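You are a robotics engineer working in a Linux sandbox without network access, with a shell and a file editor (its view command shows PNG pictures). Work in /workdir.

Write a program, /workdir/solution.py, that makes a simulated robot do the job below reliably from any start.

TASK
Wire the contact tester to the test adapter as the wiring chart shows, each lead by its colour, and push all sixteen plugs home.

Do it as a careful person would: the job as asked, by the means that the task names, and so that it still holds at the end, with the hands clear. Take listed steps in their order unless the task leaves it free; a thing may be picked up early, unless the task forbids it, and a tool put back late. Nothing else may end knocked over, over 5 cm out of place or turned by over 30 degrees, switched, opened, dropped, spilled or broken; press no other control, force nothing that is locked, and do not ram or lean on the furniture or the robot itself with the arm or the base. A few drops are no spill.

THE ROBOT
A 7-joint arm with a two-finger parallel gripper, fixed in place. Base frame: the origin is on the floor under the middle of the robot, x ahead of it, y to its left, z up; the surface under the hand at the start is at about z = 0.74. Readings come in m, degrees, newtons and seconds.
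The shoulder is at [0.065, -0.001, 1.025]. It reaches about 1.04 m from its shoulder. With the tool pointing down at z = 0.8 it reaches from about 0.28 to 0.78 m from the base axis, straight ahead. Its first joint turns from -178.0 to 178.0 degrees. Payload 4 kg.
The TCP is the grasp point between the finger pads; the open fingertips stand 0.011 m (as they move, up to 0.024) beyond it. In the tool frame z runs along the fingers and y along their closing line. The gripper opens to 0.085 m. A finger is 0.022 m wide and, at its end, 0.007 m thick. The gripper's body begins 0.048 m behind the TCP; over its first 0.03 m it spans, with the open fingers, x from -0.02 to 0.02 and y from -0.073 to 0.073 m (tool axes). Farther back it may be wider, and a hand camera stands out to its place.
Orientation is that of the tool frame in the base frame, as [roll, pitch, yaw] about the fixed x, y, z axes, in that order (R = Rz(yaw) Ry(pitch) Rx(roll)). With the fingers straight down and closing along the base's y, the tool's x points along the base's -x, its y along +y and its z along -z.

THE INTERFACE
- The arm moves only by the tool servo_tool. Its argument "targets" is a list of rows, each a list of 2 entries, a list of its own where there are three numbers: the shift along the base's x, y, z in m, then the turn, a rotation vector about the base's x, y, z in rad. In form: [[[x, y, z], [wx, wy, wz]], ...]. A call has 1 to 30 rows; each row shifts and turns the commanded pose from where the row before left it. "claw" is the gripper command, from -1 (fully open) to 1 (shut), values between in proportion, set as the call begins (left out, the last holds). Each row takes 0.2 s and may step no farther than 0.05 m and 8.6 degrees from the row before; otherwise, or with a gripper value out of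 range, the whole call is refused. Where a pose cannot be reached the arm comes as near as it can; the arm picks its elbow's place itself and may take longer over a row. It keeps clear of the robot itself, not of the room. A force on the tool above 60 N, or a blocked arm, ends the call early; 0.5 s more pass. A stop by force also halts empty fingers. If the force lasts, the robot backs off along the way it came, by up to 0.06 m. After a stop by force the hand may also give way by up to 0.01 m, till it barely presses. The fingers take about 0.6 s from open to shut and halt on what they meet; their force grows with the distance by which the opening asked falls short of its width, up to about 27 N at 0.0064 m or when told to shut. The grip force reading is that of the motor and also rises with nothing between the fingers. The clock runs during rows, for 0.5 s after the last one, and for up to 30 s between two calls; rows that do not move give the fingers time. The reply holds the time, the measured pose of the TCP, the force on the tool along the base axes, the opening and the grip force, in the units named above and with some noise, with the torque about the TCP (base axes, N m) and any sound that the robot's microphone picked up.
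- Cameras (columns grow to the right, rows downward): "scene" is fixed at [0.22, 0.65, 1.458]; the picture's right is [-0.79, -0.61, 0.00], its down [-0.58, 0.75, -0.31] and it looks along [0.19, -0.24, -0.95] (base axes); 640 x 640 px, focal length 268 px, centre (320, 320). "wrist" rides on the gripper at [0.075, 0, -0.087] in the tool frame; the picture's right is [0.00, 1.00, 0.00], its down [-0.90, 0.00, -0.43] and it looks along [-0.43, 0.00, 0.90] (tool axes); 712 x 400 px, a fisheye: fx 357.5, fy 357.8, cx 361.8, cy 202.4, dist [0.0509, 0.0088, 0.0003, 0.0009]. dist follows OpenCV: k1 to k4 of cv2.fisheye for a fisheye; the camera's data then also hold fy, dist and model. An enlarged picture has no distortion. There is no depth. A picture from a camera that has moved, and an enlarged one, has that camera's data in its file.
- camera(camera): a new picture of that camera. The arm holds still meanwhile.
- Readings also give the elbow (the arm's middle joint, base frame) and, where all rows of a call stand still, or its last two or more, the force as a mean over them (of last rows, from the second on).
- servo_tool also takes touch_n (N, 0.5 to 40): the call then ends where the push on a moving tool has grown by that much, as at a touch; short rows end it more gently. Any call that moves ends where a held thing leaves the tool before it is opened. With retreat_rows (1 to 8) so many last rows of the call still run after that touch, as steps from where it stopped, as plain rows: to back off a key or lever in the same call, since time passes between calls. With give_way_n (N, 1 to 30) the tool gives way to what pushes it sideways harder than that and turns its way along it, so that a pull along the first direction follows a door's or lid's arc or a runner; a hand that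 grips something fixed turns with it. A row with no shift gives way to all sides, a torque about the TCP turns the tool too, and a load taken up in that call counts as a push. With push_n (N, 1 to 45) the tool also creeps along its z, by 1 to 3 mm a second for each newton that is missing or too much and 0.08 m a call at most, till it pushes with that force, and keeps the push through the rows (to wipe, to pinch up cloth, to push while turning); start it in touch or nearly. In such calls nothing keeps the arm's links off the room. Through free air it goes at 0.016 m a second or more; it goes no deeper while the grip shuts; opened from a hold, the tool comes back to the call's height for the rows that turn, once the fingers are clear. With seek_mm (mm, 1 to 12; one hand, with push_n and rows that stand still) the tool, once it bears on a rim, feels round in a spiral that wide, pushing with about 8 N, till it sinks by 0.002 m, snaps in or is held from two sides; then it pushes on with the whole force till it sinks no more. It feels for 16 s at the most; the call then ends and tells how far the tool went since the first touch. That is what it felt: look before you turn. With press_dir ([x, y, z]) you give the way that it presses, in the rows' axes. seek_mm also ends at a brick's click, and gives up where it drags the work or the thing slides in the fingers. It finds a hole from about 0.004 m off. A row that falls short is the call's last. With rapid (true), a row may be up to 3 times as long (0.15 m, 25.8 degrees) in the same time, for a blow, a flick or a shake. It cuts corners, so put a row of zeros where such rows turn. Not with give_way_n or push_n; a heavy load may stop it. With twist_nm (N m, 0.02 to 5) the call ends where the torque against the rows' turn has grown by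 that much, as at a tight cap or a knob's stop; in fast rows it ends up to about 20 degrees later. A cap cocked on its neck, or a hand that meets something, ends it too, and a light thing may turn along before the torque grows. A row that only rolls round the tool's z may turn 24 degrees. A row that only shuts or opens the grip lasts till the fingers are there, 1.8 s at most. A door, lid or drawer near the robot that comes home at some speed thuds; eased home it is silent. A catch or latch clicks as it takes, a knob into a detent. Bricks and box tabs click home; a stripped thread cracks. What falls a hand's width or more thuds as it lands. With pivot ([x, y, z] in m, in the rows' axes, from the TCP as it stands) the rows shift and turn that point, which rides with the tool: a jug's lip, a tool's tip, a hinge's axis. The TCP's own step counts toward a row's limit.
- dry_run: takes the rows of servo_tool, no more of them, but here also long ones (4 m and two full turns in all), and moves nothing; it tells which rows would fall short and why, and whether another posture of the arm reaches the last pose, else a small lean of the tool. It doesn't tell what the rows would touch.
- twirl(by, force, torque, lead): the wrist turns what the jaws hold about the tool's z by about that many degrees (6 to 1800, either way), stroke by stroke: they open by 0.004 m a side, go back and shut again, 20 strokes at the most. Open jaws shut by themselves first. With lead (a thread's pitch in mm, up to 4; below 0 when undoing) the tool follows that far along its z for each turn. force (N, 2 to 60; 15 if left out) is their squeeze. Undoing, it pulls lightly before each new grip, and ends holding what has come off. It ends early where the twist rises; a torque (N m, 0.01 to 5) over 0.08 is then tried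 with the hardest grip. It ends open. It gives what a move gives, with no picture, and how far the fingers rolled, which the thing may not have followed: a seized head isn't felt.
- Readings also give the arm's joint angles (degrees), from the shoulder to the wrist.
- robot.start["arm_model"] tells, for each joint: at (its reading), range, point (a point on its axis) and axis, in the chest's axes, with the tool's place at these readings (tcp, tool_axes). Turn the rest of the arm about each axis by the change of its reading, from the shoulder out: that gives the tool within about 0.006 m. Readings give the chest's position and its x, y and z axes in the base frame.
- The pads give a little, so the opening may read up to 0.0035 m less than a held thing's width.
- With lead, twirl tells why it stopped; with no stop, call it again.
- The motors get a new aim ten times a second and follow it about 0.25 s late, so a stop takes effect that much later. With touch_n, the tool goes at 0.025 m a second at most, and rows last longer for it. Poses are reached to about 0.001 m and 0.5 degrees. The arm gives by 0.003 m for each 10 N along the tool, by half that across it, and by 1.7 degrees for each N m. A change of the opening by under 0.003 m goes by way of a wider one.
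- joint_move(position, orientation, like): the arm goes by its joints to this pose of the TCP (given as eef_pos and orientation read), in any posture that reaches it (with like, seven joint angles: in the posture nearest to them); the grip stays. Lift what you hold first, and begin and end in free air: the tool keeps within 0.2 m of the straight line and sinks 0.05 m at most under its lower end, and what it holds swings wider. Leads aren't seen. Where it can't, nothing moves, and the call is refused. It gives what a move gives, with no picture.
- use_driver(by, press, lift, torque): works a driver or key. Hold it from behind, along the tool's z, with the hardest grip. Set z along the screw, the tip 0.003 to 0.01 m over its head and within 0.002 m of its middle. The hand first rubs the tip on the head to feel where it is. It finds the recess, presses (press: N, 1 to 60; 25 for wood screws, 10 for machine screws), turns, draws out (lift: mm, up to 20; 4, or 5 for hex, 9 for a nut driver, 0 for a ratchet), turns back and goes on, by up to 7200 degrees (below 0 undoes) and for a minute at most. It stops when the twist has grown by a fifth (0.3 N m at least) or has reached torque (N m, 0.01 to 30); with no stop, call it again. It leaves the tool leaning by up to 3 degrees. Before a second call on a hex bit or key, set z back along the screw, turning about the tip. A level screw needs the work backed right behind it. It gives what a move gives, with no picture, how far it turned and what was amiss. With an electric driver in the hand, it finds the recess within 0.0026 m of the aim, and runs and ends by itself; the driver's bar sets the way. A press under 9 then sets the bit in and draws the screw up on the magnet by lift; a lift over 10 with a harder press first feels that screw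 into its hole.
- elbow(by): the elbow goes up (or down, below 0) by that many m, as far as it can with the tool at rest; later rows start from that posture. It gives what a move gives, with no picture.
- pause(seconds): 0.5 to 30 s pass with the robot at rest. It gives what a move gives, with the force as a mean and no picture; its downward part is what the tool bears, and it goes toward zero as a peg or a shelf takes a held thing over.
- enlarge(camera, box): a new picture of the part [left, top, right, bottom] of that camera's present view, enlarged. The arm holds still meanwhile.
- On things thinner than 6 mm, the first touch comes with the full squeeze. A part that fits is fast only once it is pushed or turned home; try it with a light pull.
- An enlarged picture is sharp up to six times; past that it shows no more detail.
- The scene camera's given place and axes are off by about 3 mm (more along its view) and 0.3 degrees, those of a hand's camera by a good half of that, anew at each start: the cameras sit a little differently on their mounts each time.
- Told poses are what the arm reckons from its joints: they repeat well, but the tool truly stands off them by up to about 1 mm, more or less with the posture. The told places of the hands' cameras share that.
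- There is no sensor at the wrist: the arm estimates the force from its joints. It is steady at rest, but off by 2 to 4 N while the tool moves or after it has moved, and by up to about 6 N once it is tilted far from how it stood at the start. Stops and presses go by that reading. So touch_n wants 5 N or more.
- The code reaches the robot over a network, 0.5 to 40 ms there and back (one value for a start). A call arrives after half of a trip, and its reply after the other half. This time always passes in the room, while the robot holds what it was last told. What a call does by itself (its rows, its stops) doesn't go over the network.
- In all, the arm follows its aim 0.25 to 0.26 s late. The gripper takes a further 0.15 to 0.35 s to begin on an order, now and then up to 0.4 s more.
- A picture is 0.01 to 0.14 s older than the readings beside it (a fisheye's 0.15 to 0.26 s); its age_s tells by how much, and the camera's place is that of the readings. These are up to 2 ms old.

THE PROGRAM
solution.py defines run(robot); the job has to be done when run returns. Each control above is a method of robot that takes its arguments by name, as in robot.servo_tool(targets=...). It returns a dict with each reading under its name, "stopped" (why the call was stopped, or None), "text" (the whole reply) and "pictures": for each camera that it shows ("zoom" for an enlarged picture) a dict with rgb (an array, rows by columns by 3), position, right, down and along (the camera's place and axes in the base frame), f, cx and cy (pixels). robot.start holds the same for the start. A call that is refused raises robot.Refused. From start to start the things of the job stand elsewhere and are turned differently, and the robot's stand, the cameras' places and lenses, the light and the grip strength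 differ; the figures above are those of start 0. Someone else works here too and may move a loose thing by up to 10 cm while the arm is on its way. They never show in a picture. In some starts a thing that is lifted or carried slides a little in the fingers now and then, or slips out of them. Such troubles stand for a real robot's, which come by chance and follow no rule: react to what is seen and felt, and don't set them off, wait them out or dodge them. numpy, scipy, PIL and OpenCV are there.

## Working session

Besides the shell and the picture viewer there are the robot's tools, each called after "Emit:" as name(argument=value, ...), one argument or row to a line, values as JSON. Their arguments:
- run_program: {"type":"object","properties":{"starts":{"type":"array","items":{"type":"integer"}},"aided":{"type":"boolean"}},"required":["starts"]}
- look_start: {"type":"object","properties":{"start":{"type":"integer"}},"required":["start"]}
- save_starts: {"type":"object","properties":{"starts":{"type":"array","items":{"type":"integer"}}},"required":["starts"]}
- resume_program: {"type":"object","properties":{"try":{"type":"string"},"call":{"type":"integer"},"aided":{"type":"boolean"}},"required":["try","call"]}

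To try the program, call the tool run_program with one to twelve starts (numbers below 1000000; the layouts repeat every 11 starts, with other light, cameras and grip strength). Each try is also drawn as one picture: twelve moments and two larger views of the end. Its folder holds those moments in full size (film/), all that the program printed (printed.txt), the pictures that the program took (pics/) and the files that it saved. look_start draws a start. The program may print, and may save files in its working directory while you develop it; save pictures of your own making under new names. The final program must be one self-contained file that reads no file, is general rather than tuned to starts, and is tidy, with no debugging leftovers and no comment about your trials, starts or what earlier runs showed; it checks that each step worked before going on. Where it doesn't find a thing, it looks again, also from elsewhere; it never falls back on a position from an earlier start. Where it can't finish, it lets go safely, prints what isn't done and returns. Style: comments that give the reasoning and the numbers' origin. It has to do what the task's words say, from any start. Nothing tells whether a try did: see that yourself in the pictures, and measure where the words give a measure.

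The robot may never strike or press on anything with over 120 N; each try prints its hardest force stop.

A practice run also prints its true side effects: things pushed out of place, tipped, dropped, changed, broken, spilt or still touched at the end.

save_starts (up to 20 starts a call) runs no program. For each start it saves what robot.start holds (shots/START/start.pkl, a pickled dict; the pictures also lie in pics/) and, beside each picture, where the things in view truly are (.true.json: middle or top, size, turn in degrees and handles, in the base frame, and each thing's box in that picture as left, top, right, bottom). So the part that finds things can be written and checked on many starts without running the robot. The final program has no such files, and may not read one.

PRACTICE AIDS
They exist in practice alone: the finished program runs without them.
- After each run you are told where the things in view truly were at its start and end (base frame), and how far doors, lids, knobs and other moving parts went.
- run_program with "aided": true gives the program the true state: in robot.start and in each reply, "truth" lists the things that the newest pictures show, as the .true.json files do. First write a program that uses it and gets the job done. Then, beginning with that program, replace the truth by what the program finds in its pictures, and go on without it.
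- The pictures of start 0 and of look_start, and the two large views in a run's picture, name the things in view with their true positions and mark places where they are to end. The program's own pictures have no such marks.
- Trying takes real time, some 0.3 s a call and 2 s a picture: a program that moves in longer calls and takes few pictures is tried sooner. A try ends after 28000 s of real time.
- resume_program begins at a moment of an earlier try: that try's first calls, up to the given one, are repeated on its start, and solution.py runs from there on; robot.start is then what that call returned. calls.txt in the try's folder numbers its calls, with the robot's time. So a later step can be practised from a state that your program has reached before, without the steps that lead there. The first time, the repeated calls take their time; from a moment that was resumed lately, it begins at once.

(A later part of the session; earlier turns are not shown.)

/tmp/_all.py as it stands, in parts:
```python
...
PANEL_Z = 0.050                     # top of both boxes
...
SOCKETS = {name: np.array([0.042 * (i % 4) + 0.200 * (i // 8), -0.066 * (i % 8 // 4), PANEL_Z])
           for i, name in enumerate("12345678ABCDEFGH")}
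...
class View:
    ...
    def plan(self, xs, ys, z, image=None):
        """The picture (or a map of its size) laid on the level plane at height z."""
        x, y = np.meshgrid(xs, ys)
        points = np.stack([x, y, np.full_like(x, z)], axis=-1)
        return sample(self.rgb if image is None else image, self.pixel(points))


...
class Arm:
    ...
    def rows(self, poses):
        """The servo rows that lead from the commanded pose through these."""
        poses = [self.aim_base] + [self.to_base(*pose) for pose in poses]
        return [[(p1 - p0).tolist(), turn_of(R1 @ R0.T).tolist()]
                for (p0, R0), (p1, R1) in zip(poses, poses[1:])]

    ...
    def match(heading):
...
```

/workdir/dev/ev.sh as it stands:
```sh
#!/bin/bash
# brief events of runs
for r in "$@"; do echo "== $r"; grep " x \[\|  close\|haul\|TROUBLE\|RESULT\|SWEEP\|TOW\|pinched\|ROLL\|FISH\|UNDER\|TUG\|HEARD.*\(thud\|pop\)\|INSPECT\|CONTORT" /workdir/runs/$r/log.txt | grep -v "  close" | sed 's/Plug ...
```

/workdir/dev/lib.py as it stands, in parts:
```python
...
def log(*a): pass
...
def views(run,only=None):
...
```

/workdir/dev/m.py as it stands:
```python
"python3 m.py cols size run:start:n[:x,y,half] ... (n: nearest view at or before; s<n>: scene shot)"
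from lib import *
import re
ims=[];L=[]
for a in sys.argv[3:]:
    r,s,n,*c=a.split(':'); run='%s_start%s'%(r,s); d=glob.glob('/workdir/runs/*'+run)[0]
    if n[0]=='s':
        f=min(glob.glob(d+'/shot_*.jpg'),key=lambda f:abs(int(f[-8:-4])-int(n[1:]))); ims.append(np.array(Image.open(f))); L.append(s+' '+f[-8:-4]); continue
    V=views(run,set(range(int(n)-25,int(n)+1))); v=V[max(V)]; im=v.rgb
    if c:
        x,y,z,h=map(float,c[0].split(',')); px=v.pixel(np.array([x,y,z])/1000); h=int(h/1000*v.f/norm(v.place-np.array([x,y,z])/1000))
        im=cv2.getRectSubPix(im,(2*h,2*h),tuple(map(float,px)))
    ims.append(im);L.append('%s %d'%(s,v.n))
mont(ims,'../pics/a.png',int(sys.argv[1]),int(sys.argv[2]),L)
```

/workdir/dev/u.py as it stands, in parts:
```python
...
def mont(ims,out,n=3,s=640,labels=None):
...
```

Emit:
run_program(
  starts=[12151,9105,8092,140,11131,6066,2014,5053,1001,3027,7079,10118],
  aided=true,
)

```text
start 12151: the program ran to its end; ended at 1017 s after 456 calls; force stops 0; side effects: none; picture: runs/040_start12151/film.png
truly, at the start (base frame, m): red test lead middle [0.697, -0.047, 0.743]; red test plug middle [0.588, 0.011, 0.746], turned 143.0 degrees; red test plug middle [0.611, 0.044, 0.746], turned 129.0 degrees; blue test lead middle [0.218, 0.55, 0.743]; blue test plug middle [0.27, 0.437, 0.746], turned 126.0 degrees; blue test plug middle [0.303, 0.46, 0.746], turned 123.0 degrees; yellow test lead middle [0.771, 0.026, 0.743]; yellow test plug middle [0.7, 0.126, 0.746], turned 119.0 degrees; yellow test plug middle [0.732, 0.144, 0.746], turned 114.0 degrees; green test lead middle [0.096, 0.421, 0.743]; green test plug middle [0.165, 0.318, 0.746], turned 139.0 degrees; green test plug middle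 [0.194, 0.345, 0.746], turned 129.0 degrees; white test lead middle [0.243, 0.627, 0.743]; white test plug middle [0.319, 0.529, 0.746], turned 143.0 degrees; white test plug middle [0.346, 0.559, 0.746], turned 133.0 degrees; black test lead middle [0.607, -0.1, 0.743]
truly, at the end (base frame, m): red test lead middle [0.509, 0.07, 0.82]; red test plug middle [0.624, -0.002, 0.746], turned -118.0 degrees; red test plug middle [0.494, 0.192, 0.802], turned -81.0 degrees; blue test lead middle [0.37, 0.224, 0.834]; blue test plug middle [0.448, 0.145, 0.802], turned -155.0 degrees; blue test plug middle [0.353, 0.333, 0.802], turned -9.0 degrees; yellow test lead middle [0.381, 0.22, 0.808]; yellow test plug middle [0.464, 0.222, 0.802], turned -52.0 degrees; yellow test plug middle [0.383, 0.303, 0.802], turned -134.0 degrees; green test lead middle [0.456, 0.195, 0.838]; green test plug middle [0.507, 0.085, 0.802], turned -65.0 degrees; green test plug middle [0.412, 0.274, 0.802], turned -26.0 degrees; white test lead middle [0.243, 0.627, 0.743]; white test plug middle [0.319, 0.529, 0.746], turned 143.0 degrees; white test plug middle [0.346, 0.559, 0.746], turned 133.0 degrees; black test lead middle [0.607, -0.1, 0.743]

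start 9105: the program ran to its end; ended at 1055 s after 507 calls; force stops 0; side effects: none; picture: runs/040_start9105/film.png
truly, at the start (base frame, m): red test lead middle [0.818, -0.028, 0.743]; red test plug middle [0.715, 0.042, 0.746], turned 140.0 degrees; red test plug middle [0.743, 0.071, 0.746], turned 132.0 degrees; blue test lead middle [0.323, 0.58, 0.743]; blue test plug middle [0.377, 0.469, 0.746], turned 127.0 degrees; blue test plug middle [0.41, 0.492, 0.746], turned 124.0 degrees; yellow test lead middle [0.911, 0.066, 0.743]; yellow test plug middle [0.818, 0.148, 0.746], turned 141.0 degrees; yellow test plug middle [0.849, 0.174, 0.746], turned 127.0 degrees; green test lead middle [0.164, 0.432, 0.743]; green test plug middle [0.258, 0.351, 0.746], turned 164.0 degrees; green test plug middle [0.279, 0.386, 0.746], turned 147.0 degrees; white test lead middle [0.387, 0.675, 0.743]; white test plug middle [0.442, 0.564, 0.746], turned 132.0 degrees; white test plug middle [0.475, 0.587, 0.746], turned 122.0 degrees; black test lead middle [0.696, -0.094, 0.743]
truly, at the end (base frame, m): red test lead middle [0.616, 0.106, 0.806]; red test plug middle [0.6, 0.227, 0.802], turned -62.0 degrees; red test plug middle [0.757, 0.028, 0.746], turned 82.0 degrees; blue test lead middle [0.48, 0.261, 0.83]; blue test plug middle [0.554, 0.18, 0.802], turned -155.0 degrees; blue test plug middle [0.459, 0.368, 0.802], turned -15.0 degrees; yellow test lead middle [0.539, 0.336, 0.822]; yellow test plug middle [0.571, 0.257, 0.802], turned 54.0 degrees; yellow test plug middle [0.489, 0.339, 0.802], turned 45.0 degrees; green test lead middle [0.581, 0.234, 0.84]; green test plug middle [0.613, 0.121, 0.802], turned -66.0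 degrees; green test plug middle [0.518, 0.309, 0.802], turned -25.0 degrees; white test lead middle [0.387, 0.675, 0.743]; white test plug middle [0.442, 0.564, 0.746], turned 132.0 degrees; white test plug middle [0.475, 0.587, 0.746], turned 122.0 degrees; black test lead middle [0.696, -0.094, 0.743]

start 8092: the program ran to its end; ended at 1012 s after 459 calls; force stops 0; side effects: none; picture: runs/040_start8092/film.png
truly, at the start (base frame, m): red test lead middle [0.697, -0.047, 0.743]; red test plug middle [0.588, 0.011, 0.746], turned 143.0 degrees; red test plug middle [0.611, 0.044, 0.746], turned 129.0 degrees; blue test lead middle [0.218, 0.55, 0.743]; blue test plug middle [0.27, 0.437, 0.746], turned 126.0 degrees; blue test plug middle [0.303, 0.46, 0.746], turned 123.0 degrees; yellow test lead middle [0.771, 0.026, 0.743]; yellow test plug middle [0.7, 0.126, 0.746], turned 119.0 degrees; yellow test plug middle [0.732, 0.143, 0.746], turned 114.0 degrees; green test lead middle [0.096, 0.421, 0.743]; green test plug middle [0.165, 0.318, 0.746], turned 139.0 degrees; green test plug middle [0.194, 0.345, 0.746], turned 129.0 degrees; white test lead middle [0.243, 0.627, 0.743]; white test plug middle [0.319, 0.529, 0.746], turned 143.0 degrees; white test plug middle [0.347, 0.559, 0.746], turned 133.0 degrees; black test lead middle [0.607, -0.1, 0.743]
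truly, at the end (base frame, m): red test lead middle [0.508, 0.073, 0.827]; red test plug middle [0.61, 0.0, 0.746], turned -110.0 degrees; red test plug middle [0.494, 0.192, 0.802], turned -75.0 degrees; blue test lead middle [0.37, 0.224, 0.835]; blue test plug middle [0.448, 0.145, 0.802], turned -150.0 degrees; blue test plug middle [0.353, 0.333, 0.802], turned -10.0 degrees; yellow test lead middle [0.378, 0.221, 0.809]; yellow test plug middle [0.464, 0.222, 0.802], turned -51.0 degrees; yellow test plug middle [0.383, 0.303, 0.802], turned -134.0 degrees; green test lead middle [0.458, 0.195, 0.838]; green test plug middle [0.507, 0.085, 0.802], turned -65.0 degrees; green test plug middle [0.412, 0.274, 0.802], turned -25.0 degrees; white test lead middle [0.243, 0.627, 0.743]; white test plug middle [0.319, 0.529, 0.746], turned 143.0 degrees; white test plug middle [0.347, 0.559, 0.746], turned 133.0 degrees; black test lead middle [0.607, -0.1, 0.743]

start 140: the program ran to its end; ended at 1574 s after 859 calls; force stops 0; side effects: none; picture: runs/040_start140/film.png
truly, at the start (base frame, m): red test lead middle [0.818, -0.028, 0.743]; red test plug middle [0.715, 0.042, 0.746], turned 140.0 degrees; red test plug middle [0.743, 0.071, 0.746], turned 132.0 degrees; blue test lead middle [0.323, 0.58, 0.743]; blue test plug middle [0.377, 0.469, 0.746], turned 127.0 degrees; blue test plug middle [0.41, 0.492, 0.746], turned 124.0 degrees; yellow test lead middle [0.911, 0.066, 0.743]; yellow test plug middle [0.818, 0.148, 0.746], turned 141.0 degrees; yellow test plug middle [0.849, 0.174, 0.746], turned 127.0 degrees; green test lead middle [0.164, 0.432, 0.743]; green test plug middle [0.258, 0.351, 0.746], turned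 164.0 degrees; green test plug middle [0.279, 0.386, 0.746], turned 147.0 degrees; white test lead middle [0.387, 0.675, 0.743]; white test plug middle [0.442, 0.564, 0.746], turned 132.0 degrees; white test plug middle [0.475, 0.587, 0.746], turned 122.0 degrees; black test lead middle [0.696, -0.094, 0.743]
truly, at the end (base frame, m): red test lead middle [0.605, 0.107, 0.801]; red test plug middle [0.6, 0.227, 0.803], turned -76.0 degrees; red test plug middle [0.75, 0.047, 0.746], turned 97.0 degrees; blue test lead middle [0.477, 0.26, 0.832]; blue test plug middle [0.554, 0.18, 0.802], turned -155.0 degrees; blue test plug middle [0.459, 0.368, 0.802], turned -10.0 degrees; yellow test lead middle [0.495, 0.251, 0.823]; yellow test plug middle [0.571, 0.257, 0.802], turned -53.0 degrees; yellow test plug middle [0.489, 0.339, 0.802], turned -45.0 degrees; green test lead middle [0.574, 0.229, 0.833]; green test plug middle [0.613, 0.121, 0.802], turned -68.0 degrees; green test plug middle [0.518, 0.309, 0.802], turned -25.0 degrees; white test lead middle [0.387, 0.675, 0.743]; white test plug middle [0.442, 0.564, 0.746], turned 132.0 degrees; white test plug middle [0.475, 0.587, 0.746], turned 122.0 degrees; black test lead middle [0.696, -0.094, 0.743]

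start 11131: the program ran to its end; ended at 1300 s after 574 calls; force stops 0; side effects: none; picture: runs/040_start11131/film.png
truly, at the start (base frame, m): red test lead middle [0.738, 0.087, 0.743]; red test plug middle [0.639, 0.161, 0.746], turned -54.0 degrees; red test plug middle [0.666, 0.188, 0.746], turned 137.0 degrees; blue test lead middle [0.253, 0.738, 0.743]; blue test plug middle [0.302, 0.627, 0.746], turned 62.0 degrees; blue test plug middle [0.338, 0.646, 0.746], turned 54.0 degrees; yellow test lead middle [0.874, 0.239, 0.743]; yellow test plug middle [0.759, 0.285, 0.746], turned 161.0 degrees; yellow test plug middle [0.779, 0.319, 0.746], turned 147.0 degrees; green test lead middle [0.128, 0.634, 0.743]; green test plug middle [0.172, 0.518, 0.746], turned 126.0 degrees; green test plug middle [0.207, 0.539, 0.746], turned 116.0 degrees; white test lead middle [0.26, 0.76, 0.745]; white test plug middle [0.371, 0.702, 0.746], turned 9.0 degrees; white test plug middle [0.381, 0.74, 0.746], turned 47.0 degrees; black test lead middle [0.705, 0.069, 0.743]
truly, at the end (base frame, m): red test lead middle [0.738, 0.087, 0.743]; red test plug middle [0.639, 0.161, 0.746], turned -54.0 degrees; red test plug middle [0.666, 0.188, 0.746], turned 136.0 degrees; blue test lead middle [0.388, 0.391, 0.824]; blue test plug middle [0.388, 0.51, 0.802], turned -45.0 degrees; blue test plug middle [0.483, 0.322, 0.802], turned 7.0 degrees; yellow test lead middle [0.418, 0.384, 0.842]; yellow test plug middle [0.5, 0.398, 0.802], turned -46.0 degrees; yellow test plug middle [0.418, 0.48, 0.802], turned -46.0 degrees; green test lead middle [0.503, 0.369, 0.833]; green test plug middle [0.542, 0.262, 0.802], turned -65.0 degrees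; green test plug middle [0.448, 0.45, 0.802], turned -25.0 degrees; white test lead middle [0.402, 0.396, 0.847]; white test plug middle [0.312, 0.493, 0.802], turned 114.0 degrees; white test plug middle [0.529, 0.369, 0.802], turned 59.0 degrees; black test lead middle [0.705, 0.069, 0.743]

start 6066: the program ran to its end; ended at 1320 s after 615 calls; force stops 0; side effects: none; picture: runs/040_start6066/film.png
truly, at the start (base frame, m): red test lead middle [0.772, 0.045, 0.743]; red test plug middle [0.685, 0.132, 0.746], turned -167.0 degrees; red test plug middle [0.715, 0.156, 0.746], turned -171.0 degrees; blue test lead middle [0.258, 0.66, 0.743]; blue test plug middle [0.344, 0.572, 0.746], turned 145.0 degrees; blue test plug middle [0.368, 0.604, 0.746], turned 143.0 degrees; yellow test lead middle [0.965, 0.219, 0.743]; yellow test plug middle [0.864, 0.29, 0.746], turned 147.0 degrees; green test lead middle [0.163, 0.491, 0.742]; green test plug middle [0.265, 0.421, 0.746], turned -136.0 degrees; green test plug middle [0.282, 0.457, 0.746], turned -149.0 degrees; white test lead middle [0.362, 0.731, 0.743]; white test plug middle [0.457, 0.651, 0.746], turned 156.0 degrees; white test plug middle [0.477, 0.686, 0.746], turned 146.0 degrees; black test lead middle [0.736, 0.006, 0.743]; black test plug middle [0.626, 0.075, 0.746], turned 137.0 degrees
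truly, at the end (base frame, m): red test lead middle [0.772, 0.045, 0.743]; red test plug middle [0.685, 0.132, 0.746], turned -173.0 degrees; red test plug middle [0.715, 0.156, 0.746], turned -173.0 degrees; blue test lead middle [0.46, 0.322, 0.843]; blue test plug middle [0.459, 0.439, 0.802], turned -9.0 degrees; blue test plug middle [0.554, 0.251, 0.802], turned 25.0 degrees; yellow test lead middle [0.486, 0.315, 0.84]; yellow test plug middle [0.571, 0.328, 0.802], turned -51.0 degrees; yellow test plug middle [0.488, 0.41, 0.802], turned -45.0 degrees; green test lead middle [0.515, 0.262, 0.858]; green test plug middle [0.518, 0.38, 0.802], turned -23.0 degrees; green test plug middle [0.613, 0.192, 0.802], turned -65.0 degrees; white test lead middle [0.492, 0.392, 0.839]; white test plug middle [0.382, 0.423, 0.805], turned -74.0 degrees; white test plug middle [0.6, 0.298, 0.802], turned 50.0 degrees; black test lead middle [0.736, 0.006, 0.743]

start 2014: the program ran to its end; ended at 1264 s after 535 calls; force stops 0; side effects: none; picture: runs/040_start2014/film.png
truly, at the start (base frame, m): red test lead middle [0.719, -0.014, 0.744]; red test plug middle [0.652, 0.09, 0.746], turned -164.0 degrees; red test plug middle [0.689, 0.107, 0.746], turned 155.0 degrees; blue test lead middle [0.273, 0.61, 0.743]; blue test plug middle [0.343, 0.508, 0.746], turned 136.0 degrees; blue test plug middle [0.372, 0.536, 0.746], turned 133.0 degrees; yellow test lead middle [0.88, 0.135, 0.743]; yellow test plug middle [0.797, 0.227, 0.746], turned 134.0 degrees; yellow test plug middle [0.831, 0.249, 0.746], turned 120.0 degrees; green test lead middle [0.136, 0.559, 0.743]; green test plug middle [0.189, 0.447, 0.746], turned 130.0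 degrees; green test plug middle [0.222, 0.47, 0.746], turned 120.0 degrees; white test lead middle [0.342, 0.727, 0.743]; white test plug middle [0.382, 0.61, 0.746], turned 124.0 degrees; white test plug middle [0.417, 0.629, 0.746], turned 114.0 degrees; black test lead middle [0.699, -0.077, 0.744]
truly, at the end (base frame, m): red test lead middle [0.719, -0.014, 0.744]; red test plug middle [0.652, 0.09, 0.746], turned -164.0 degrees; red test plug middle [0.689, 0.107, 0.746], turned 121.0 degrees; blue test lead middle [0.44, 0.292, 0.845]; blue test plug middle [0.518, 0.216, 0.802], turned -156.0 degrees; blue test plug middle [0.423, 0.404, 0.802], turned -10.0 degrees; yellow test lead middle [0.457, 0.278, 0.84]; yellow test plug middle [0.535, 0.292, 0.802], turned -56.0 degrees; yellow test plug middle [0.453, 0.374, 0.802], turned -45.0 degrees; green test lead middle [0.521, 0.227, 0.837]; green test plug middle [0.578, 0.156, 0.802], turned 115.0 degrees; green test plug middle [0.483, 0.344, 0.802], turned -25.0 degrees; white test lead middle [0.461, 0.355, 0.823]; white test plug middle [0.347, 0.387, 0.802], turned -60.0 degrees; white test plug middle [0.565, 0.262, 0.802], turned 64.0 degrees; black test lead middle [0.699, -0.077, 0.744]

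start 5053: the program ran to its end; ended at 1291 s after 529 calls; force stops 0; side effects: none; picture: runs/040_start5053/film.png
truly, at the start (base frame, m): red test lead middle [0.772, 0.053, 0.744]; red test plug middle [0.659, 0.092, 0.746], turned 148.0 degrees; red test plug middle [0.672, 0.131, 0.746], turned 163.0 degrees; blue test lead middle [0.243, 0.679, 0.743]; blue test plug middle [0.293, 0.566, 0.746], turned 124.0 degrees; blue test plug middle [0.326, 0.588, 0.746], turned 122.0 degrees; yellow test lead middle [0.819, 0.161, 0.743]; yellow test plug middle [0.734, 0.251, 0.746], turned 135.0 degrees; yellow test plug middle [0.767, 0.273, 0.746], turned 123.0 degrees; green test lead middle [0.114, 0.592, 0.743]; green test plug middle [0.149, 0.473, 0.746], turned 122.0 degrees; green test plug middle [0.185, 0.49, 0.746], turned 112.0 degrees; white test lead middle [0.3, 0.762, 0.743]; white test plug middle [0.356, 0.652, 0.746], turned 132.0 degrees; white test plug middle [0.388, 0.675, 0.746], turned 122.0 degrees; black test lead middle [0.638, -0.025, 0.743]
truly, at the end (base frame, m): red test lead middle [0.769, 0.106, 0.743]; red test plug middle [0.645, 0.09, 0.746], turned 119.0 degrees; red test plug middle [0.659, 0.178, 0.746], turned -164.0 degrees; blue test lead middle [0.386, 0.321, 0.844]; blue test plug middle [0.388, 0.439, 0.802], turned -15.0 degrees; blue test plug middle [0.483, 0.251, 0.802], turned -65.0 degrees; yellow test lead middle [0.419, 0.313, 0.841]; yellow test plug middle [0.5, 0.328, 0.802], turned -46.0 degrees; yellow test plug middle [0.418, 0.409, 0.802], turned -45.0 degrees; green test lead middle [0.488, 0.261, 0.836]; green test plug middle [0.542, 0.192, 0.802], turned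 115.0 degrees; green test plug middle [0.448, 0.38, 0.802], turned -25.0 degrees; white test lead middle [0.425, 0.391, 0.831]; white test plug middle [0.312, 0.422, 0.802], turned -30.0 degrees; white test plug middle [0.53, 0.298, 0.802], turned 60.0 degrees; black test lead middle [0.638, -0.025, 0.743]

start 1001: the program ran to its end; ended at 1260 s after 519 calls; force stops 0; side effects: none; picture: runs/040_start1001/film.png
truly, at the start (base frame, m): red test lead middle [0.668, 0.055, 0.743]; red test plug middle [0.558, 0.115, 0.746], turned 151.0 degrees; red test plug middle [0.587, 0.146, 0.746], turned 147.0 degrees; blue test lead middle [0.162, 0.629, 0.743]; blue test plug middle [0.249, 0.541, 0.746], turned 146.0 degrees; blue test plug middle [0.273, 0.574, 0.746], turned 144.0 degrees; yellow test lead middle [0.827, 0.231, 0.743]; yellow test plug middle [0.704, 0.245, 0.746], turned 176.0 degrees; green test lead middle [0.007, 0.512, 0.743]; green test plug middle [0.101, 0.431, 0.746], turned 174.0 degrees; green test plug middle [0.122, 0.465, 0.746], turned 156.0 degrees; white test lead middle [0.216, 0.717, 0.743]; white test plug middle [0.289, 0.617, 0.746], turned 142.0 degrees; white test plug middle [0.317, 0.645, 0.746], turned 132.0 degrees; black test lead middle [0.564, -0.055, 0.742]; black test plug middle [0.501, 0.051, 0.746], turned 104.0 degrees
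truly, at the end (base frame, m): red test lead middle [0.669, 0.056, 0.743]; red test plug middle [0.558, 0.115, 0.746], turned 153.0 degrees; red test plug middle [0.588, 0.146, 0.746], turned 66.0 degrees; blue test lead middle [0.339, 0.328, 0.846]; blue test plug middle [0.412, 0.251, 0.802], turned -151.0 degrees; blue test plug middle [0.317, 0.439, 0.802], turned -15.0 degrees; yellow test lead middle [0.352, 0.319, 0.829]; yellow test plug middle [0.429, 0.328, 0.802], turned -56.0 degrees; yellow test plug middle [0.347, 0.41, 0.802], turned -45.0 degrees; green test lead middle [0.416, 0.263, 0.836]; green test plug middle [0.472, 0.191, 0.802], turned 115.0 degrees; green test plug middle [0.377, 0.38, 0.802], turned -25.0 degrees; white test lead middle [0.354, 0.392, 0.832]; white test plug middle [0.241, 0.422, 0.802], turned -27.0 degrees; white test plug middle [0.459, 0.298, 0.802], turned 60.0 degrees; black test lead middle [0.564, -0.055, 0.742]

start 3027: the program ran to its end; ended at 1234 s after 527 calls; force stops 0; side effects: none; picture: runs/040_start3027/film.png
truly, at the start (base frame, m): red test lead middle [0.674, 0.025, 0.743]; red test plug middle [0.57, 0.093, 0.746], turned 141.0 degrees; red test plug middle [0.597, 0.122, 0.746], turned 133.0 degrees; blue test lead middle [0.217, 0.637, 0.743]; blue test plug middle [0.267, 0.524, 0.746], turned 125.0 degrees; blue test plug middle [0.301, 0.546, 0.746], turned 122.0 degrees; yellow test lead middle [0.842, 0.17, 0.743]; yellow test plug middle [0.74, 0.241, 0.746], turned 148.0 degrees; green test lead middle [0.06, 0.534, 0.743]; green test plug middle [0.124, 0.427, 0.746], turned 136.0 degrees; green test plug middle [0.155, 0.453, 0.746], turned 126.0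 degrees; white test lead middle [0.276, 0.714, 0.743]; white test plug middle [0.335, 0.605, 0.746], turned 134.0 degrees; white test plug middle [0.367, 0.63, 0.746], turned 124.0 degrees; black test lead middle [0.594, -0.035, 0.743]; black test plug middle [0.491, 0.033, 0.746], turned 143.0 degrees
truly, at the end (base frame, m): red test lead middle [0.674, 0.025, 0.743]; red test plug middle [0.57, 0.093, 0.746], turned 141.0 degrees; red test plug middle [0.597, 0.122, 0.746], turned -175.0 degrees; blue test lead middle [0.377, 0.292, 0.841]; blue test plug middle [0.448, 0.216, 0.802], turned -156.0 degrees; blue test plug middle [0.353, 0.404, 0.802], turned -10.0 degrees; yellow test lead middle [0.389, 0.284, 0.827]; yellow test plug middle [0.464, 0.292, 0.802], turned -51.0 degrees; yellow test plug middle [0.382, 0.374, 0.802], turned -45.0 degrees; green test lead middle [0.451, 0.229, 0.837]; green test plug middle [0.507, 0.157, 0.802], turned 115.0 degrees; green test plug middle [0.412, 0.344, 0.802], turned -25.0 degrees; white test lead middle [0.388, 0.355, 0.82]; white test plug middle [0.276, 0.387, 0.802], turned -40.0 degrees; white test plug middle [0.494, 0.262, 0.802], turned 60.0 degrees; black test lead middle [0.594, -0.035, 0.743]

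start 7079: the program ran to its end; ended at 1326 s after 556 calls; force stops 0; side effects: none; picture: runs/040_start7079/film.png
truly, at the start (base frame, m): red test lead middle [0.88, 0.028, 0.744]; red test plug middle [0.76, 0.057, 0.746], turned 83.0 degrees; red test plug middle [0.774, 0.092, 0.746], turned 89.0 degrees; blue test lead middle [0.352, 0.604, 0.743]; blue test plug middle [0.419, 0.499, 0.746], turned 129.0 degrees; blue test plug middle [0.449, 0.526, 0.746], turned 128.0 degrees; yellow test lead middle [0.935, 0.117, 0.743]; yellow test plug middle [0.854, 0.207, 0.746], turned -140.0 degrees; yellow test plug middle [0.885, 0.233, 0.746], turned 158.0 degrees; green test lead middle [0.2, 0.456, 0.742]; green test plug middle [0.302, 0.386, 0.746], turned -147.0 degrees; green test plug middle [0.319, 0.423, 0.746], turned -155.0 degrees; white test lead middle [0.344, 0.688, 0.743]; white test plug middle [0.436, 0.604, 0.746], turned 145.0 degrees; white test plug middle [0.457, 0.638, 0.746], turned 147.0 degrees; black test lead middle [0.77, -0.071, 0.743]
truly, at the end (base frame, m): red test lead middle [0.88, 0.022, 0.743]; red test plug middle [0.76, 0.058, 0.746], turned 164.0 degrees; red test plug middle [0.778, 0.09, 0.746], turned 160.0 degrees; blue test lead middle [0.495, 0.287, 0.842]; blue test plug middle [0.494, 0.404, 0.802], turned -15.0 degrees; blue test plug middle [0.589, 0.216, 0.802], turned 25.0 degrees; yellow test lead middle [0.522, 0.282, 0.838]; yellow test plug middle [0.606, 0.292, 0.802], turned -46.0 degrees; yellow test plug middle [0.524, 0.374, 0.802], turned -45.0 degrees; green test lead middle [0.59, 0.227, 0.838]; green test plug middle [0.649, 0.156, 0.802], turned 115.0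 degrees; green test plug middle [0.554, 0.344, 0.802], turned -25.0 degrees; white test lead middle [0.537, 0.365, 0.823]; white test plug middle [0.418, 0.387, 0.802], turned -70.0 degrees; white test plug middle [0.636, 0.262, 0.802], turned 25.0 degrees; black test lead middle [0.77, -0.071, 0.743]

start 10118: the program ran to its end; ended at 1223 s after 541 calls; force stops 0; side effects: none; picture: runs/040_start10118/film.png
truly, at the start (base frame, m): red test lead middle [0.667, -0.017, 0.743]; red test plug middle [0.562, 0.05, 0.746], turned 142.0 degrees; red test plug middle [0.589, 0.079, 0.746], turned 133.0 degrees; blue test lead middle [0.157, 0.568, 0.743]; blue test plug middle [0.239, 0.475, 0.746], turned 142.0 degrees; blue test plug middle [0.264, 0.506, 0.746], turned 140.0 degrees; yellow test lead middle [0.772, 0.101, 0.743]; yellow test plug middle [0.685, 0.19, 0.746], turned 137.0 degrees; yellow test plug middle [0.718, 0.213, 0.746], turned 123.0 degrees; green test lead middle [0.012, 0.478, 0.743]; green test plug middle [0.081, 0.374, 0.746], turned 139.0 degrees; green test plug middle [0.11, 0.402, 0.746], turned 129.0 degrees; white test lead middle [0.206, 0.653, 0.743]; white test plug middle [0.286, 0.557, 0.746], turned 145.0 degrees; white test plug middle [0.312, 0.588, 0.746], turned 135.0 degrees; black test lead middle [0.544, -0.091, 0.743]
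truly, at the end (base frame, m): red test lead middle [0.667, -0.017, 0.743]; red test plug middle [0.562, 0.05, 0.746], turned 142.0 degrees; red test plug middle [0.589, 0.079, 0.746], turned 133.0 degrees; blue test lead middle [0.331, 0.249, 0.835]; blue test plug middle [0.412, 0.181, 0.802], turned -147.0 degrees; blue test plug middle [0.317, 0.368, 0.803], turned 0.0 degrees; yellow test lead middle [0.352, 0.247, 0.823]; yellow test plug middle [0.429, 0.257, 0.802], turned -46.0 degrees; yellow test plug middle [0.347, 0.339, 0.802], turned -47.0 degrees; green test lead middle [0.414, 0.191, 0.837]; green test plug middle [0.472, 0.121, 0.802], turned 115.0 degrees; green test plug middle [0.377, 0.309, 0.802], turned -24.0 degrees; white test lead middle [0.354, 0.322, 0.829]; white test plug middle [0.241, 0.351, 0.802], turned -24.0 degrees; white test plug middle [0.459, 0.227, 0.802], turned 60.0 degrees; black test lead middle [0.544, -0.091, 0.743]
```

```bash
cd /workdir/dev; W=130 ./ev.sh 040_start6066 | tail -22; grep "inspect\|  press\|  hard\|INSPECT" ../runs/040_start6066/log.txt | cut -c1-150; cd ../runs; for r in 12151 8092 9105 140; do echo == $r; awk '/stance B/{f=1} f' 040_start$r/log.txt | grep "TRIAL\|VERDICT\|DRAG\|  seat\|STOP\|TROUB\|missed\|  push\|  press" | sed 's/\/[0-9]*\]/]/; s/ [0-9]*\]/]/; s/\[ */[/g; s/  */ /g' | awk '/seat/{printf " s%s", $3; next} /push/{printf "\n%s push %s", $1,$3; next} /press/{printf " p%s",$5; next} {$1=""; printf "%s", $0}' | sed 's/False/F/g; s/True/T/g; s/DRAG //g; s/-0\./0/g; s/\. / /g; s/\.\]/]/g'; echo; done
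```

```text
[497 1190] RESULT green H home
[522 1220] INSPECT 5
[534 1242] TUG [-0.008 -0.063 0.109] [ 1.778 -4.733 -5.2 ]
[538 1245] TUG [-0.008 -0.062 0.109] [ 2.055 -2.187 -3.5 ]
[542 1249] TUG [-0.006 -0.065 0.114] [ 0.856 -3.533 -3.7 ]
[546 1252] TUG [-0.007 -0.063 0.115] [ 2.266 -1.692 -4.8 ]
[550 1256] TUG [-0.008 -0.061 0.118 ] [ 2.058 -3.460 -4.6 ]
[554 1260] TUG [-0.007 -0.062 0.117] [ 1.348 -2.047 -3.7 ]
[558 1263] TUG [-0.009 -0.061 0.119] [ 1.414 -0.279 -4.9 ]
[562 1267] TUG [-0.008 -0.061 0.123] [ 0.566 -0.281 -0.2 ]
[566 1271] TUG [-0.007 -0.063 0.118] [ 1.630 -1.764 -5.4 ]
[570 1275] TUG [-0.007 -0.063 0.121] [ 2.336 -1.338 -4.6 ]
[574 1279] TUG [-0.007 -0.064 0.121] [ 1.629 -1.34 -3. ]
[578 1283] TUG [-0.007 -0.064 0.121] [ 1.983 -1.834 -4.9 ]
[582 1287] TUG [-0.008 -0.064 0.122] [-0.562 -1.556 -3.9 ]
[586 1291] TUG [-0.007 -0.063 0.123] [ 2.124 -1.409 -4.1 ]
[590 1295] TUG [-0.007 -0.062 0.122] [ 1.348 -2.189 -4.9 ]
[594 1299] TUG [-0.008 -0.062 0.121] [ 2.265 -1.267 -4.2 ]
[598 1303] TUG [-0.008 -0.062 0.121] [ 1.205 -1.482 -4.7 ]
[602 1307] TUG [-0.007 -0.063 0.123] [ 0.430 -2.686 -4.9 ]
[606 1311] TUG [-0.008 -0.063 0.122] [ 2.337 -1.904 -5.7 ]
[610 1315] TUG [-0.007 -0.063 0.123 ] [ 0.852 -1.978 -4.1 ]
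[446 1069/1305]   hard [-0.5  1.4 -0.7] [ 0.7 -4.7 20.5]  False 0.0099
[448 1071/1310]   press [-0.2  1.4  3.9] [ 0.7 -1.4  0.8]  True 0.0069
[501 1196/1479] inspect {'2': 0.5, '3': -0.25, '4': 0.25, '5': inf, '8': -1.0}
[505 1201/1485] inspect {'5': inf}
[509 1204/1489] inspect {'5': inf}
[513 1208/1495] inspect {'A': 0.5, 'B': inf, 'E': 0.5, 'F': inf, 'H': 0.5}
[518 1216/1501] inspect {'B': 0.25, 'F': inf}
[522 1220/1505] inspect {'F': 0.0}
[522 1220/1505] INSPECT 5
[528 1233/1514]   hard [-0.2  0.6 -0.6] [ 0.7 -5.8 24. ]  False 0.0087
[530 1236/1518]   press [ 0.1  0.1 -0.1] [-0.1  0.6  2.5]  True 0.0084
== 12151

[359] push -18.2 TRIAL 0 s0.0 VERDICT T (0, 1)
[382] push -18.4 TRIAL 1 s0.0 VERDICT T (0, 1)
[405] push -18.7 TRIAL 2 s0.25 VERDICT T (0, 1)
[428] push -18.5 TRIAL 3 s025 VERDICT T (0, 1)
[451] push -18.6 TRIAL 4 s0.0 VERDICT T (0, 1)
== 8092

[362] push -18.4 TRIAL 0 s0.0 VERDICT T (0, 1)
[385] push -18.5 TRIAL 1 s0.0 VERDICT T (0, 1)
[408] push -18.4 TRIAL 2 s0.0 VERDICT T (0, 1)
[431] push -18.3 TRIAL 3 s0.0 VERDICT T (0, 1)
[454] push -18.1 TRIAL 4 s0.0 VERDICT T (0, 1)
== 9105

[355] push -18.4 TRIAL 0 s0.25 p01] VERDICT T (0, 0)
[386] push -17.4 TRIAL 1 p2.4] s0.75 VERDICT F (3, 1) [1 0 0] T [-1 0 0] T [0 1 0] T [0 -1 0] T [1 0 0] T
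[421] push -18.4 s0.0 VERDICT T (0, 1)
[445] push -18.6 TRIAL 2 s025 VERDICT T (0, 1) missed
[494] push -18.5 TRIAL 4 s025 p03] VERDICT T (0, 0)
== 140

[372] push -17.2 TRIAL 0 p1.7] s2.0 VERDICT F (2, 1) [1 0 0] T [-1 0 0] T [0 1 0] T [0 -1 0] T [1 0 0] T
[407] push -17.1 p2.8] s2.5 VERDICT F (3, 1) [-1 0 0] T [0 1 0] T [0 -1 0] T [1 0 0] T [-1 0 0] T
[442] push -18.0 s2.0 p2.3] s2.5 VERDICT F (3, 0) [0 1 0] T [0 -1 0] T [1 0 0] T [-1 0 0] T [0 1 0] T
[478] push -17.8 p2.2] s2.5 VERDICT F (3, 1) [0 -1 0] T [1 0 0] T [-1 0 0] T [0 1 0] T [0 -1 0] T
[513] push -18.3 s1.25 p2.4] s2.5 VERDICT F (3, 0) [1 0 0] T [-1 0 0] T [0 1 0] T [0 -1 0] T [1 0 0] T
[549] push -18.1 s5.0 p01] VERDICT T (0, 1)
[581] push -17.7 TRIAL 1 p1.9] s2.5 VERDICT F (2, 1) [-1 0 0] T [0 1 0] T [0 -1 0] T [1 0 0] T [-1 0 0] T
[616] push -18.6 s0.0 p02] VERDICT T (0, 0)
[648] push -17.4 TRIAL 2 p1.8] s1.75 VERDICT F (2, 0) [0 1 0] T [0 -1 0] T [1 0 0] T [-1 0 0] T [0 1 0] T
[683] push -18.4 s2.0 p1.4] s1.5 VERDICT F (2, 1) [0 -1 0] T [1 0 0] T [-1 0 0] T [0 1 0] T [0 -1 0] T
[719] push -17.1 p2.3] s2.5 VERDICT F (3, 0) [1 0 0] T [-1 0 0] T [0 1 0] T [0 -1 0] T [1 0 0] T
[754] push -18.5 s2.0 p03] VERDICT T (0, 0)
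[786] push -18.5 TRIAL 3 s1.75 p4.8] s3.0 VERDICT F (3, 1) [-1 0 0] T [0 1 0] T [0 -1 0] T [1 0 0] T [-1 0 0] T
[822] push -18.5 s0.5 p03] VERDICT T (0, 0)
[854] push -18.5 TRIAL 4 s0.5 VERDICT T (1, 0)
```

```bash
cd /workdir/dev; python3 m.py 4 450 040:6066:501 040:6066:s535 040:6066:536 040:6066:s611 040:6066:612 040:6066:615 040:6066:509 040:6066:505; cp ../pics/a.png ../pics/b.png; cat > q.py <<'E'
from lib import *
import re
ims=[];L=[]
for s in sys.argv[1:]:
    run='040_start'+s; rows=[]
    for l in open('/workdir/runs/'+run+'/log.txt'):
        m=re.match(r'\[(\d+) (\d+)[^\]]*\] +DRAG (.*)',l)
        if m: rows.append((int(m[1]),m[3].replace('-0.','0').replace(' ','').replace('.',',')[:-4]))
    V=views(run,{n for n,_ in rows})
    for n,t in rows:
        v=V[n]; c=SOCKETS['B']; o=np.arange(-.035,.035,.0003)
        ims.append(v.plan(c[0]+o-.005,c[1]-o,PANEL_Z+.0015)); L.append('%s'%(t))
mont(ims,'../pics/a.png',10,170,L)
E
python3 q.py 9105 140; tail -8 ../runs/040_start6066/log.txt | cut -c1-150; cat ../runs/040_start6066/printed.txt
```

```text
[586 1291/1629] TUG [-0.0074 -0.0633  0.1233] [ 2.1244 -1.4096 -4.1   ]
[590 1295/1635] TUG [-0.0078 -0.0629  0.1223] [ 1.3483 -2.1891 -4.9   ]
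[594 1299/1642] TUG [-0.0084 -0.0623  0.1218] [ 2.2655 -1.2679 -4.2   ]
[598 1303/1649] TUG [-0.0084 -0.0625  0.1218] [ 1.2053 -1.4823 -4.7   ]
[602 1307/1657] TUG [-0.0072 -0.0635  0.1235] [ 0.4301 -2.6861 -4.9   ]
[606 1311/1664] TUG [-0.0082 -0.0632  0.1228] [ 2.3376 -1.9041 -5.7   ]
[610 1315/1672] TUG [-0.0074 -0.0638  0.123 ] [ 0.8528 -1.978  -4.1   ]
[615 1320/1678] panel
```

View /workdir/pics/b.png

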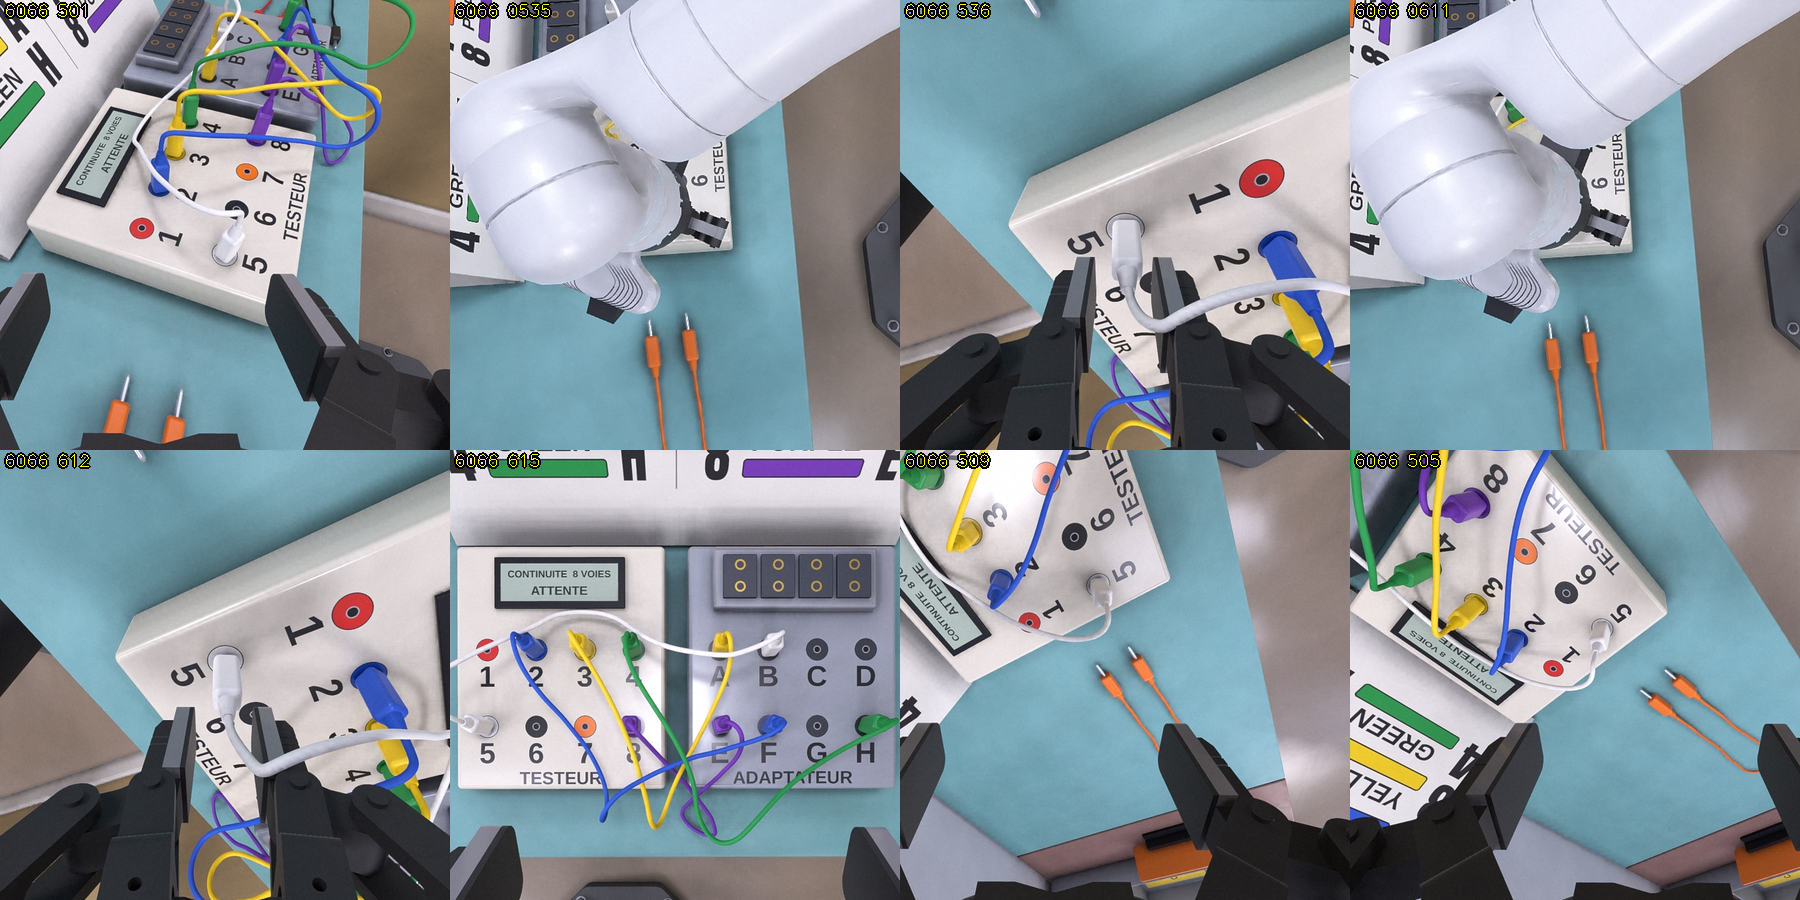

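View /workdir/pics/a.png

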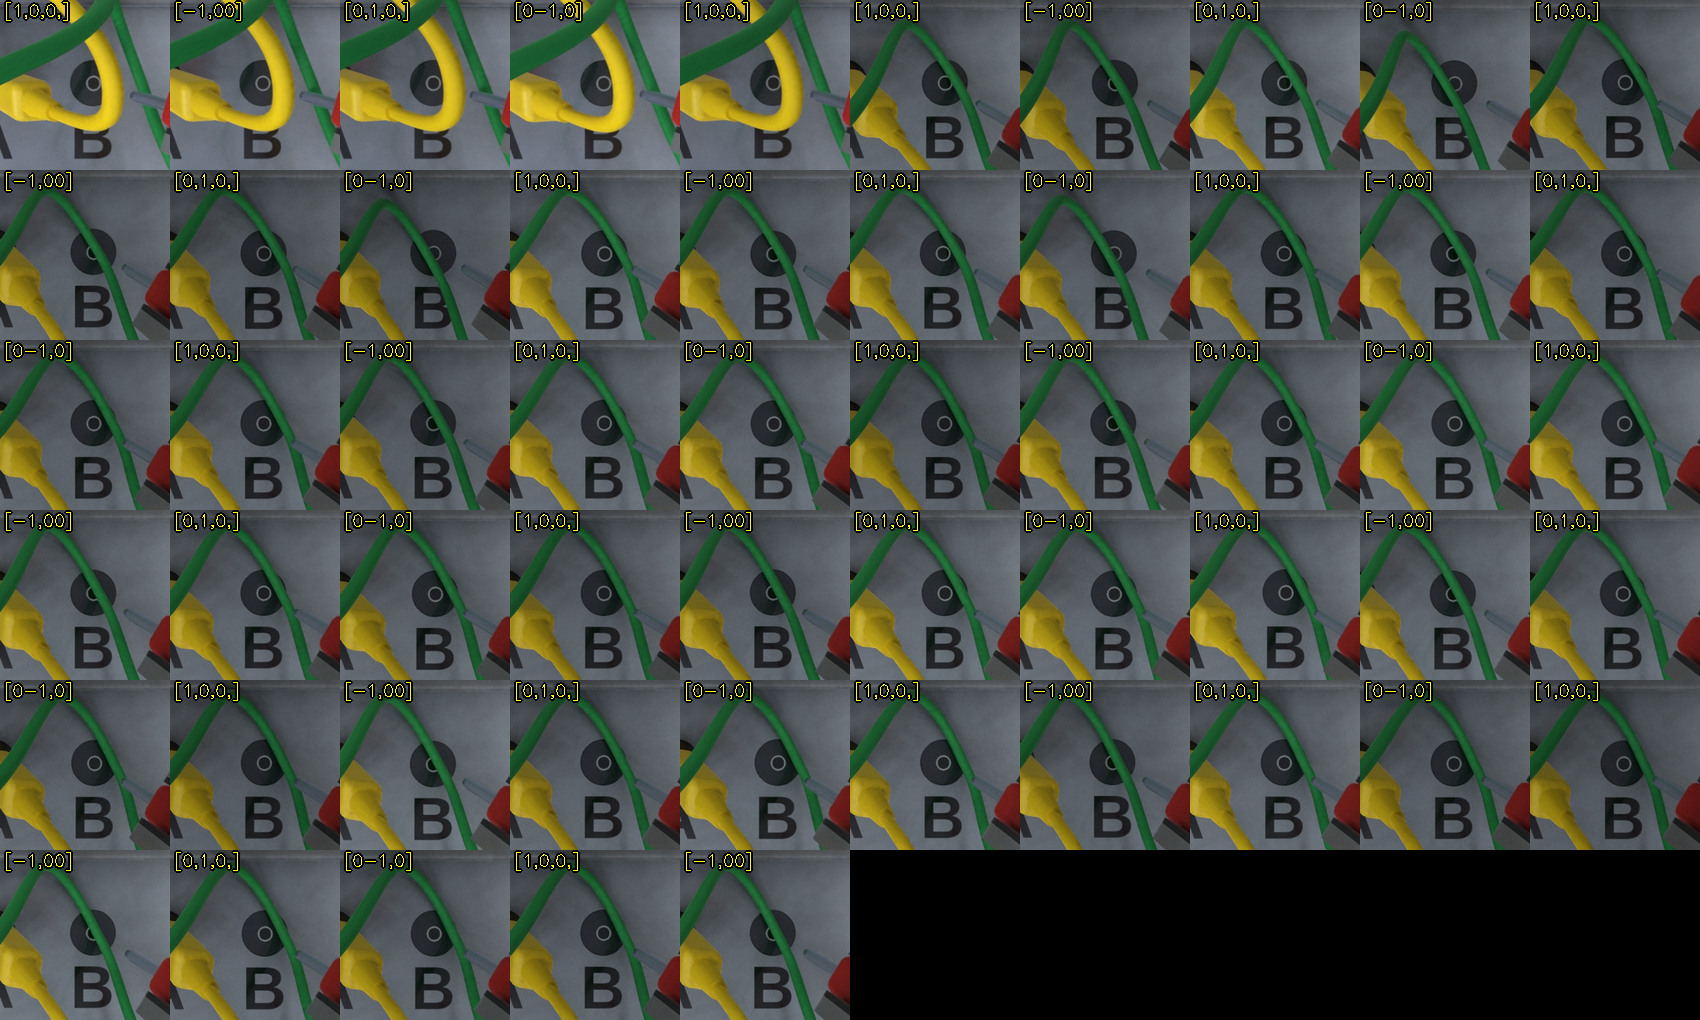

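```bash
cd /workdir/dev; S="11131 6066 2014 5053 1001 3027 7079 10118"; for r in $S; do echo -n "040:$r:$(grep 'panel' ../runs/040_start$r/log.txt | tail -1| sed 's/\[\([0-9]*\).*/\1/'):163,-30,70,175 "; done > /tmp/args; for r in $S; do echo -n "040:$r:$(grep -A1 'stance 4' ../runs/040_start$r/log.txt | head -2 | tail -1| sed 's/\[\([0-9]*\).*/\1/'):126,0,55,50 "; done >> /tmp/args; python3 m.py 4 400 $(cat /tmp/args); for r in $S; do echo == $r; grep "TROUBLE\|SWEEP\|TOW\|ROLL\|FISH\|UNDER\|TUG\|HEARD.*\(thud\|pop\)\|INSPECT\|CONTORT\|rake\|DRAG\|  press\|STOP" ../runs/040_start$r/log.txt | head -9 | cut -c1-100; done; grep -c TUG ../runs/03[67]*/log.txt | cut -c9- | tr '\n' ' '
```

```text
== 11131
[121 268/349] TOW 4 180 0 50.0 0.0 2.2741 [[-0.0174 -0.0752  0.    ]]
[258 606/720]   rake
[282 633/753]   press [-0.5  0.3 -0.3] [-1.   0.7  1.2]  True 0.0083
[336 764/906] TOW 4 0 30 40.0 0.0 6.3071 [[-0.0129 -0.1184  0.    ]]
[544 1237/1477] INSPECT 5
[552 1255/1491]   press [-1.3  0.7 -0.1] [0.9 1.1 0. ]  True 0.0083
[556 1265/1496] INSPECT F
[563 1278/1514] STOP stopped in row 1: the held thing left the tool; the commanded pose is now the m
[565 1283/1522]   press [-0.5  1.3  0.8] [0.7 1.  0.8]  True 0.0102
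== 6066
[26 44/99] TOW 4 180 15 50.0 0.0 3.25 [[ 0.0469 -0.0549  0.    ]]
[132 302/388] TOW 12 180 30 40.0 0.0 7.3321 [[ 0.032  -0.1515  0.    ]]
[448 1071/1310]   press [-0.2  1.4  3.9] [ 0.7 -1.4  0.8]  True 0.0069
[522 1220/1505] INSPECT 5
[530 1236/1518]   press [ 0.1  0.1 -0.1] [-0.1  0.6  2.5]  True 0.0084
[534 1242/1525] TUG [-0.008  -0.0633  0.1097] [ 1.7781 -4.7338 -5.2   ]
[538 1245/1533] TUG [-0.0082 -0.0629  0.1099] [ 2.0554 -2.1876 -3.5   ]
[542 1249/1541] TUG [-0.0065 -0.065   0.1148] [ 0.8562 -3.5337 -3.7   ]
[546 1252/1549] TUG [-0.0073 -0.0635  0.1159] [ 2.2664 -1.6921 -4.8   ]
== 2014
[124 286/391] TOW 4 180 30 60.0 0.0 4.6379 [[ 0.0553 -0.1192  0.    ]]
[394 943/1132]   press [ 0.7 -0.  -0.4] [-0.6  0.1  1.7]  True 0.0084
[448 1084/1318]   press [ 0.5  0.9 -0.5] [ 0.7 -1.   0.4]  True 0.0084
[520 1232/1509] INSPECT 5
[528 1249/1526]   press [-1.2 -0.3 -0.4] [0.9 0.4 0.6]  True 0.0092
== 5053
[338 843/1043]   press [0.4 1.  2.6] [-0.1 -0.4 -0.6]  True 0.0071
[436 1093/1360]   press [ 0.2  1.4 -0.3] [0.1 0.8 1.9]  True 0.0083
[512 1257/1566] INSPECT 5
[520 1274/1580]   press [0.2 0.8 2. ] [-0.4  1.1  2. ]  True 0.0095
== 1001
[337 781/934] UNDER green
[372 887/1069]   rake
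[386 906/1090]   press [ 0.8  0.6 -0.2] [ 1.  -2.5  1. ]  True 0.0096
[397 925/1130] UNDER green
[500 1222/1472] INSPECT 5
[511 1243/1490]   press [-1.1  1.1  0.1] [0.3 0.4 1.2]  True 0.0103
== 3027
[411 1002/1188]   rake
[425 1020/1216]   press [-1.3  0.6 -0.2] [0.6 3.3 1.3]  True 0.0096
[498 1170/1426] INSPECT 5
[506 1188/1442]   press [ 0.7  0.4 -0.1] [0.4 0.9 1.7]  True 0.0084
[510 1198/1452] INSPECT F
[517 1212/1466] STOP stopped in row 1: the held thing left the tool; the commanded pose is now the m
[519 1216/1471]   press [ 0.5  0.1 -0.2] [2.3 1.8 0.3]  True 0.0084
== 7079
[26 66/170] TOW 4 180 0 50.0 0.0 2.0 [[0.0499 0.0187 0.    ]]
[40 100/201] TOW 4 180 15 50.0 0.0 3.4486 [[-0.0361 -0.0288  0.    ]]
[102 241/363] TOW 9 0 0 90.0 0.0 0.9 [[-0.0168  0.1074  0.    ]]
[382 930/1181] UNDER green
[432 1039/1341] UNDER green
[541 1293/1669] INSPECT 5
[549 1310/1684]   press [-2.2  1.7 -0.1] [-0.   0.3  1.3]  True 0.0088
== 10118
[426 989/1223]   press [-0.3  0.1  0. ] [ 0.1 -2.6  0.5]  True 0.0085
[502 1143/1432] INSPECT 5
[511 1162/1448]   press [0.4 0.2 2.8] [-0.8 -0.3  2.8]  True 0.0085
[516 1172/1458] INSPECT E
[523 1185/1475]   press [ 0.2 -0.8  0. ] [ 0.5 -1.9  0.9]  True 0.0097
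[527 1194/1488] INSPECT F
[533 1206/1504]   press [ 0.  -0.   0.1] [ 0.1 -2.9  0.1]  True 0.0085
036_start133/log.txt:0 036_start134/log.txt:0 036_start135/log.txt:0 036_start136/log.txt:0 036_start137/log.txt:0 036_start138/log.txt:0 036_start139/log.txt:0 036_start140/log.txt:0 036_start141/log.txt:0 036_start142/log.txt:0 036_start143/log.txt:0 036_start149/log.txt:0 037_start1001/log.txt:0 037_start10118/log.txt:2 037_start11131/log.txt:0 037_start12151/log.txt:4 037_start2014/log.txt:0 037_start3027/log.txt:0 037_start4040/log.txt:0 037_start5053/log.txt:0 037_start6066/log.txt:0 037_start7079/log.txt:0 037_start8092/log.txt:4 037_start9105/log.txt:0 
```

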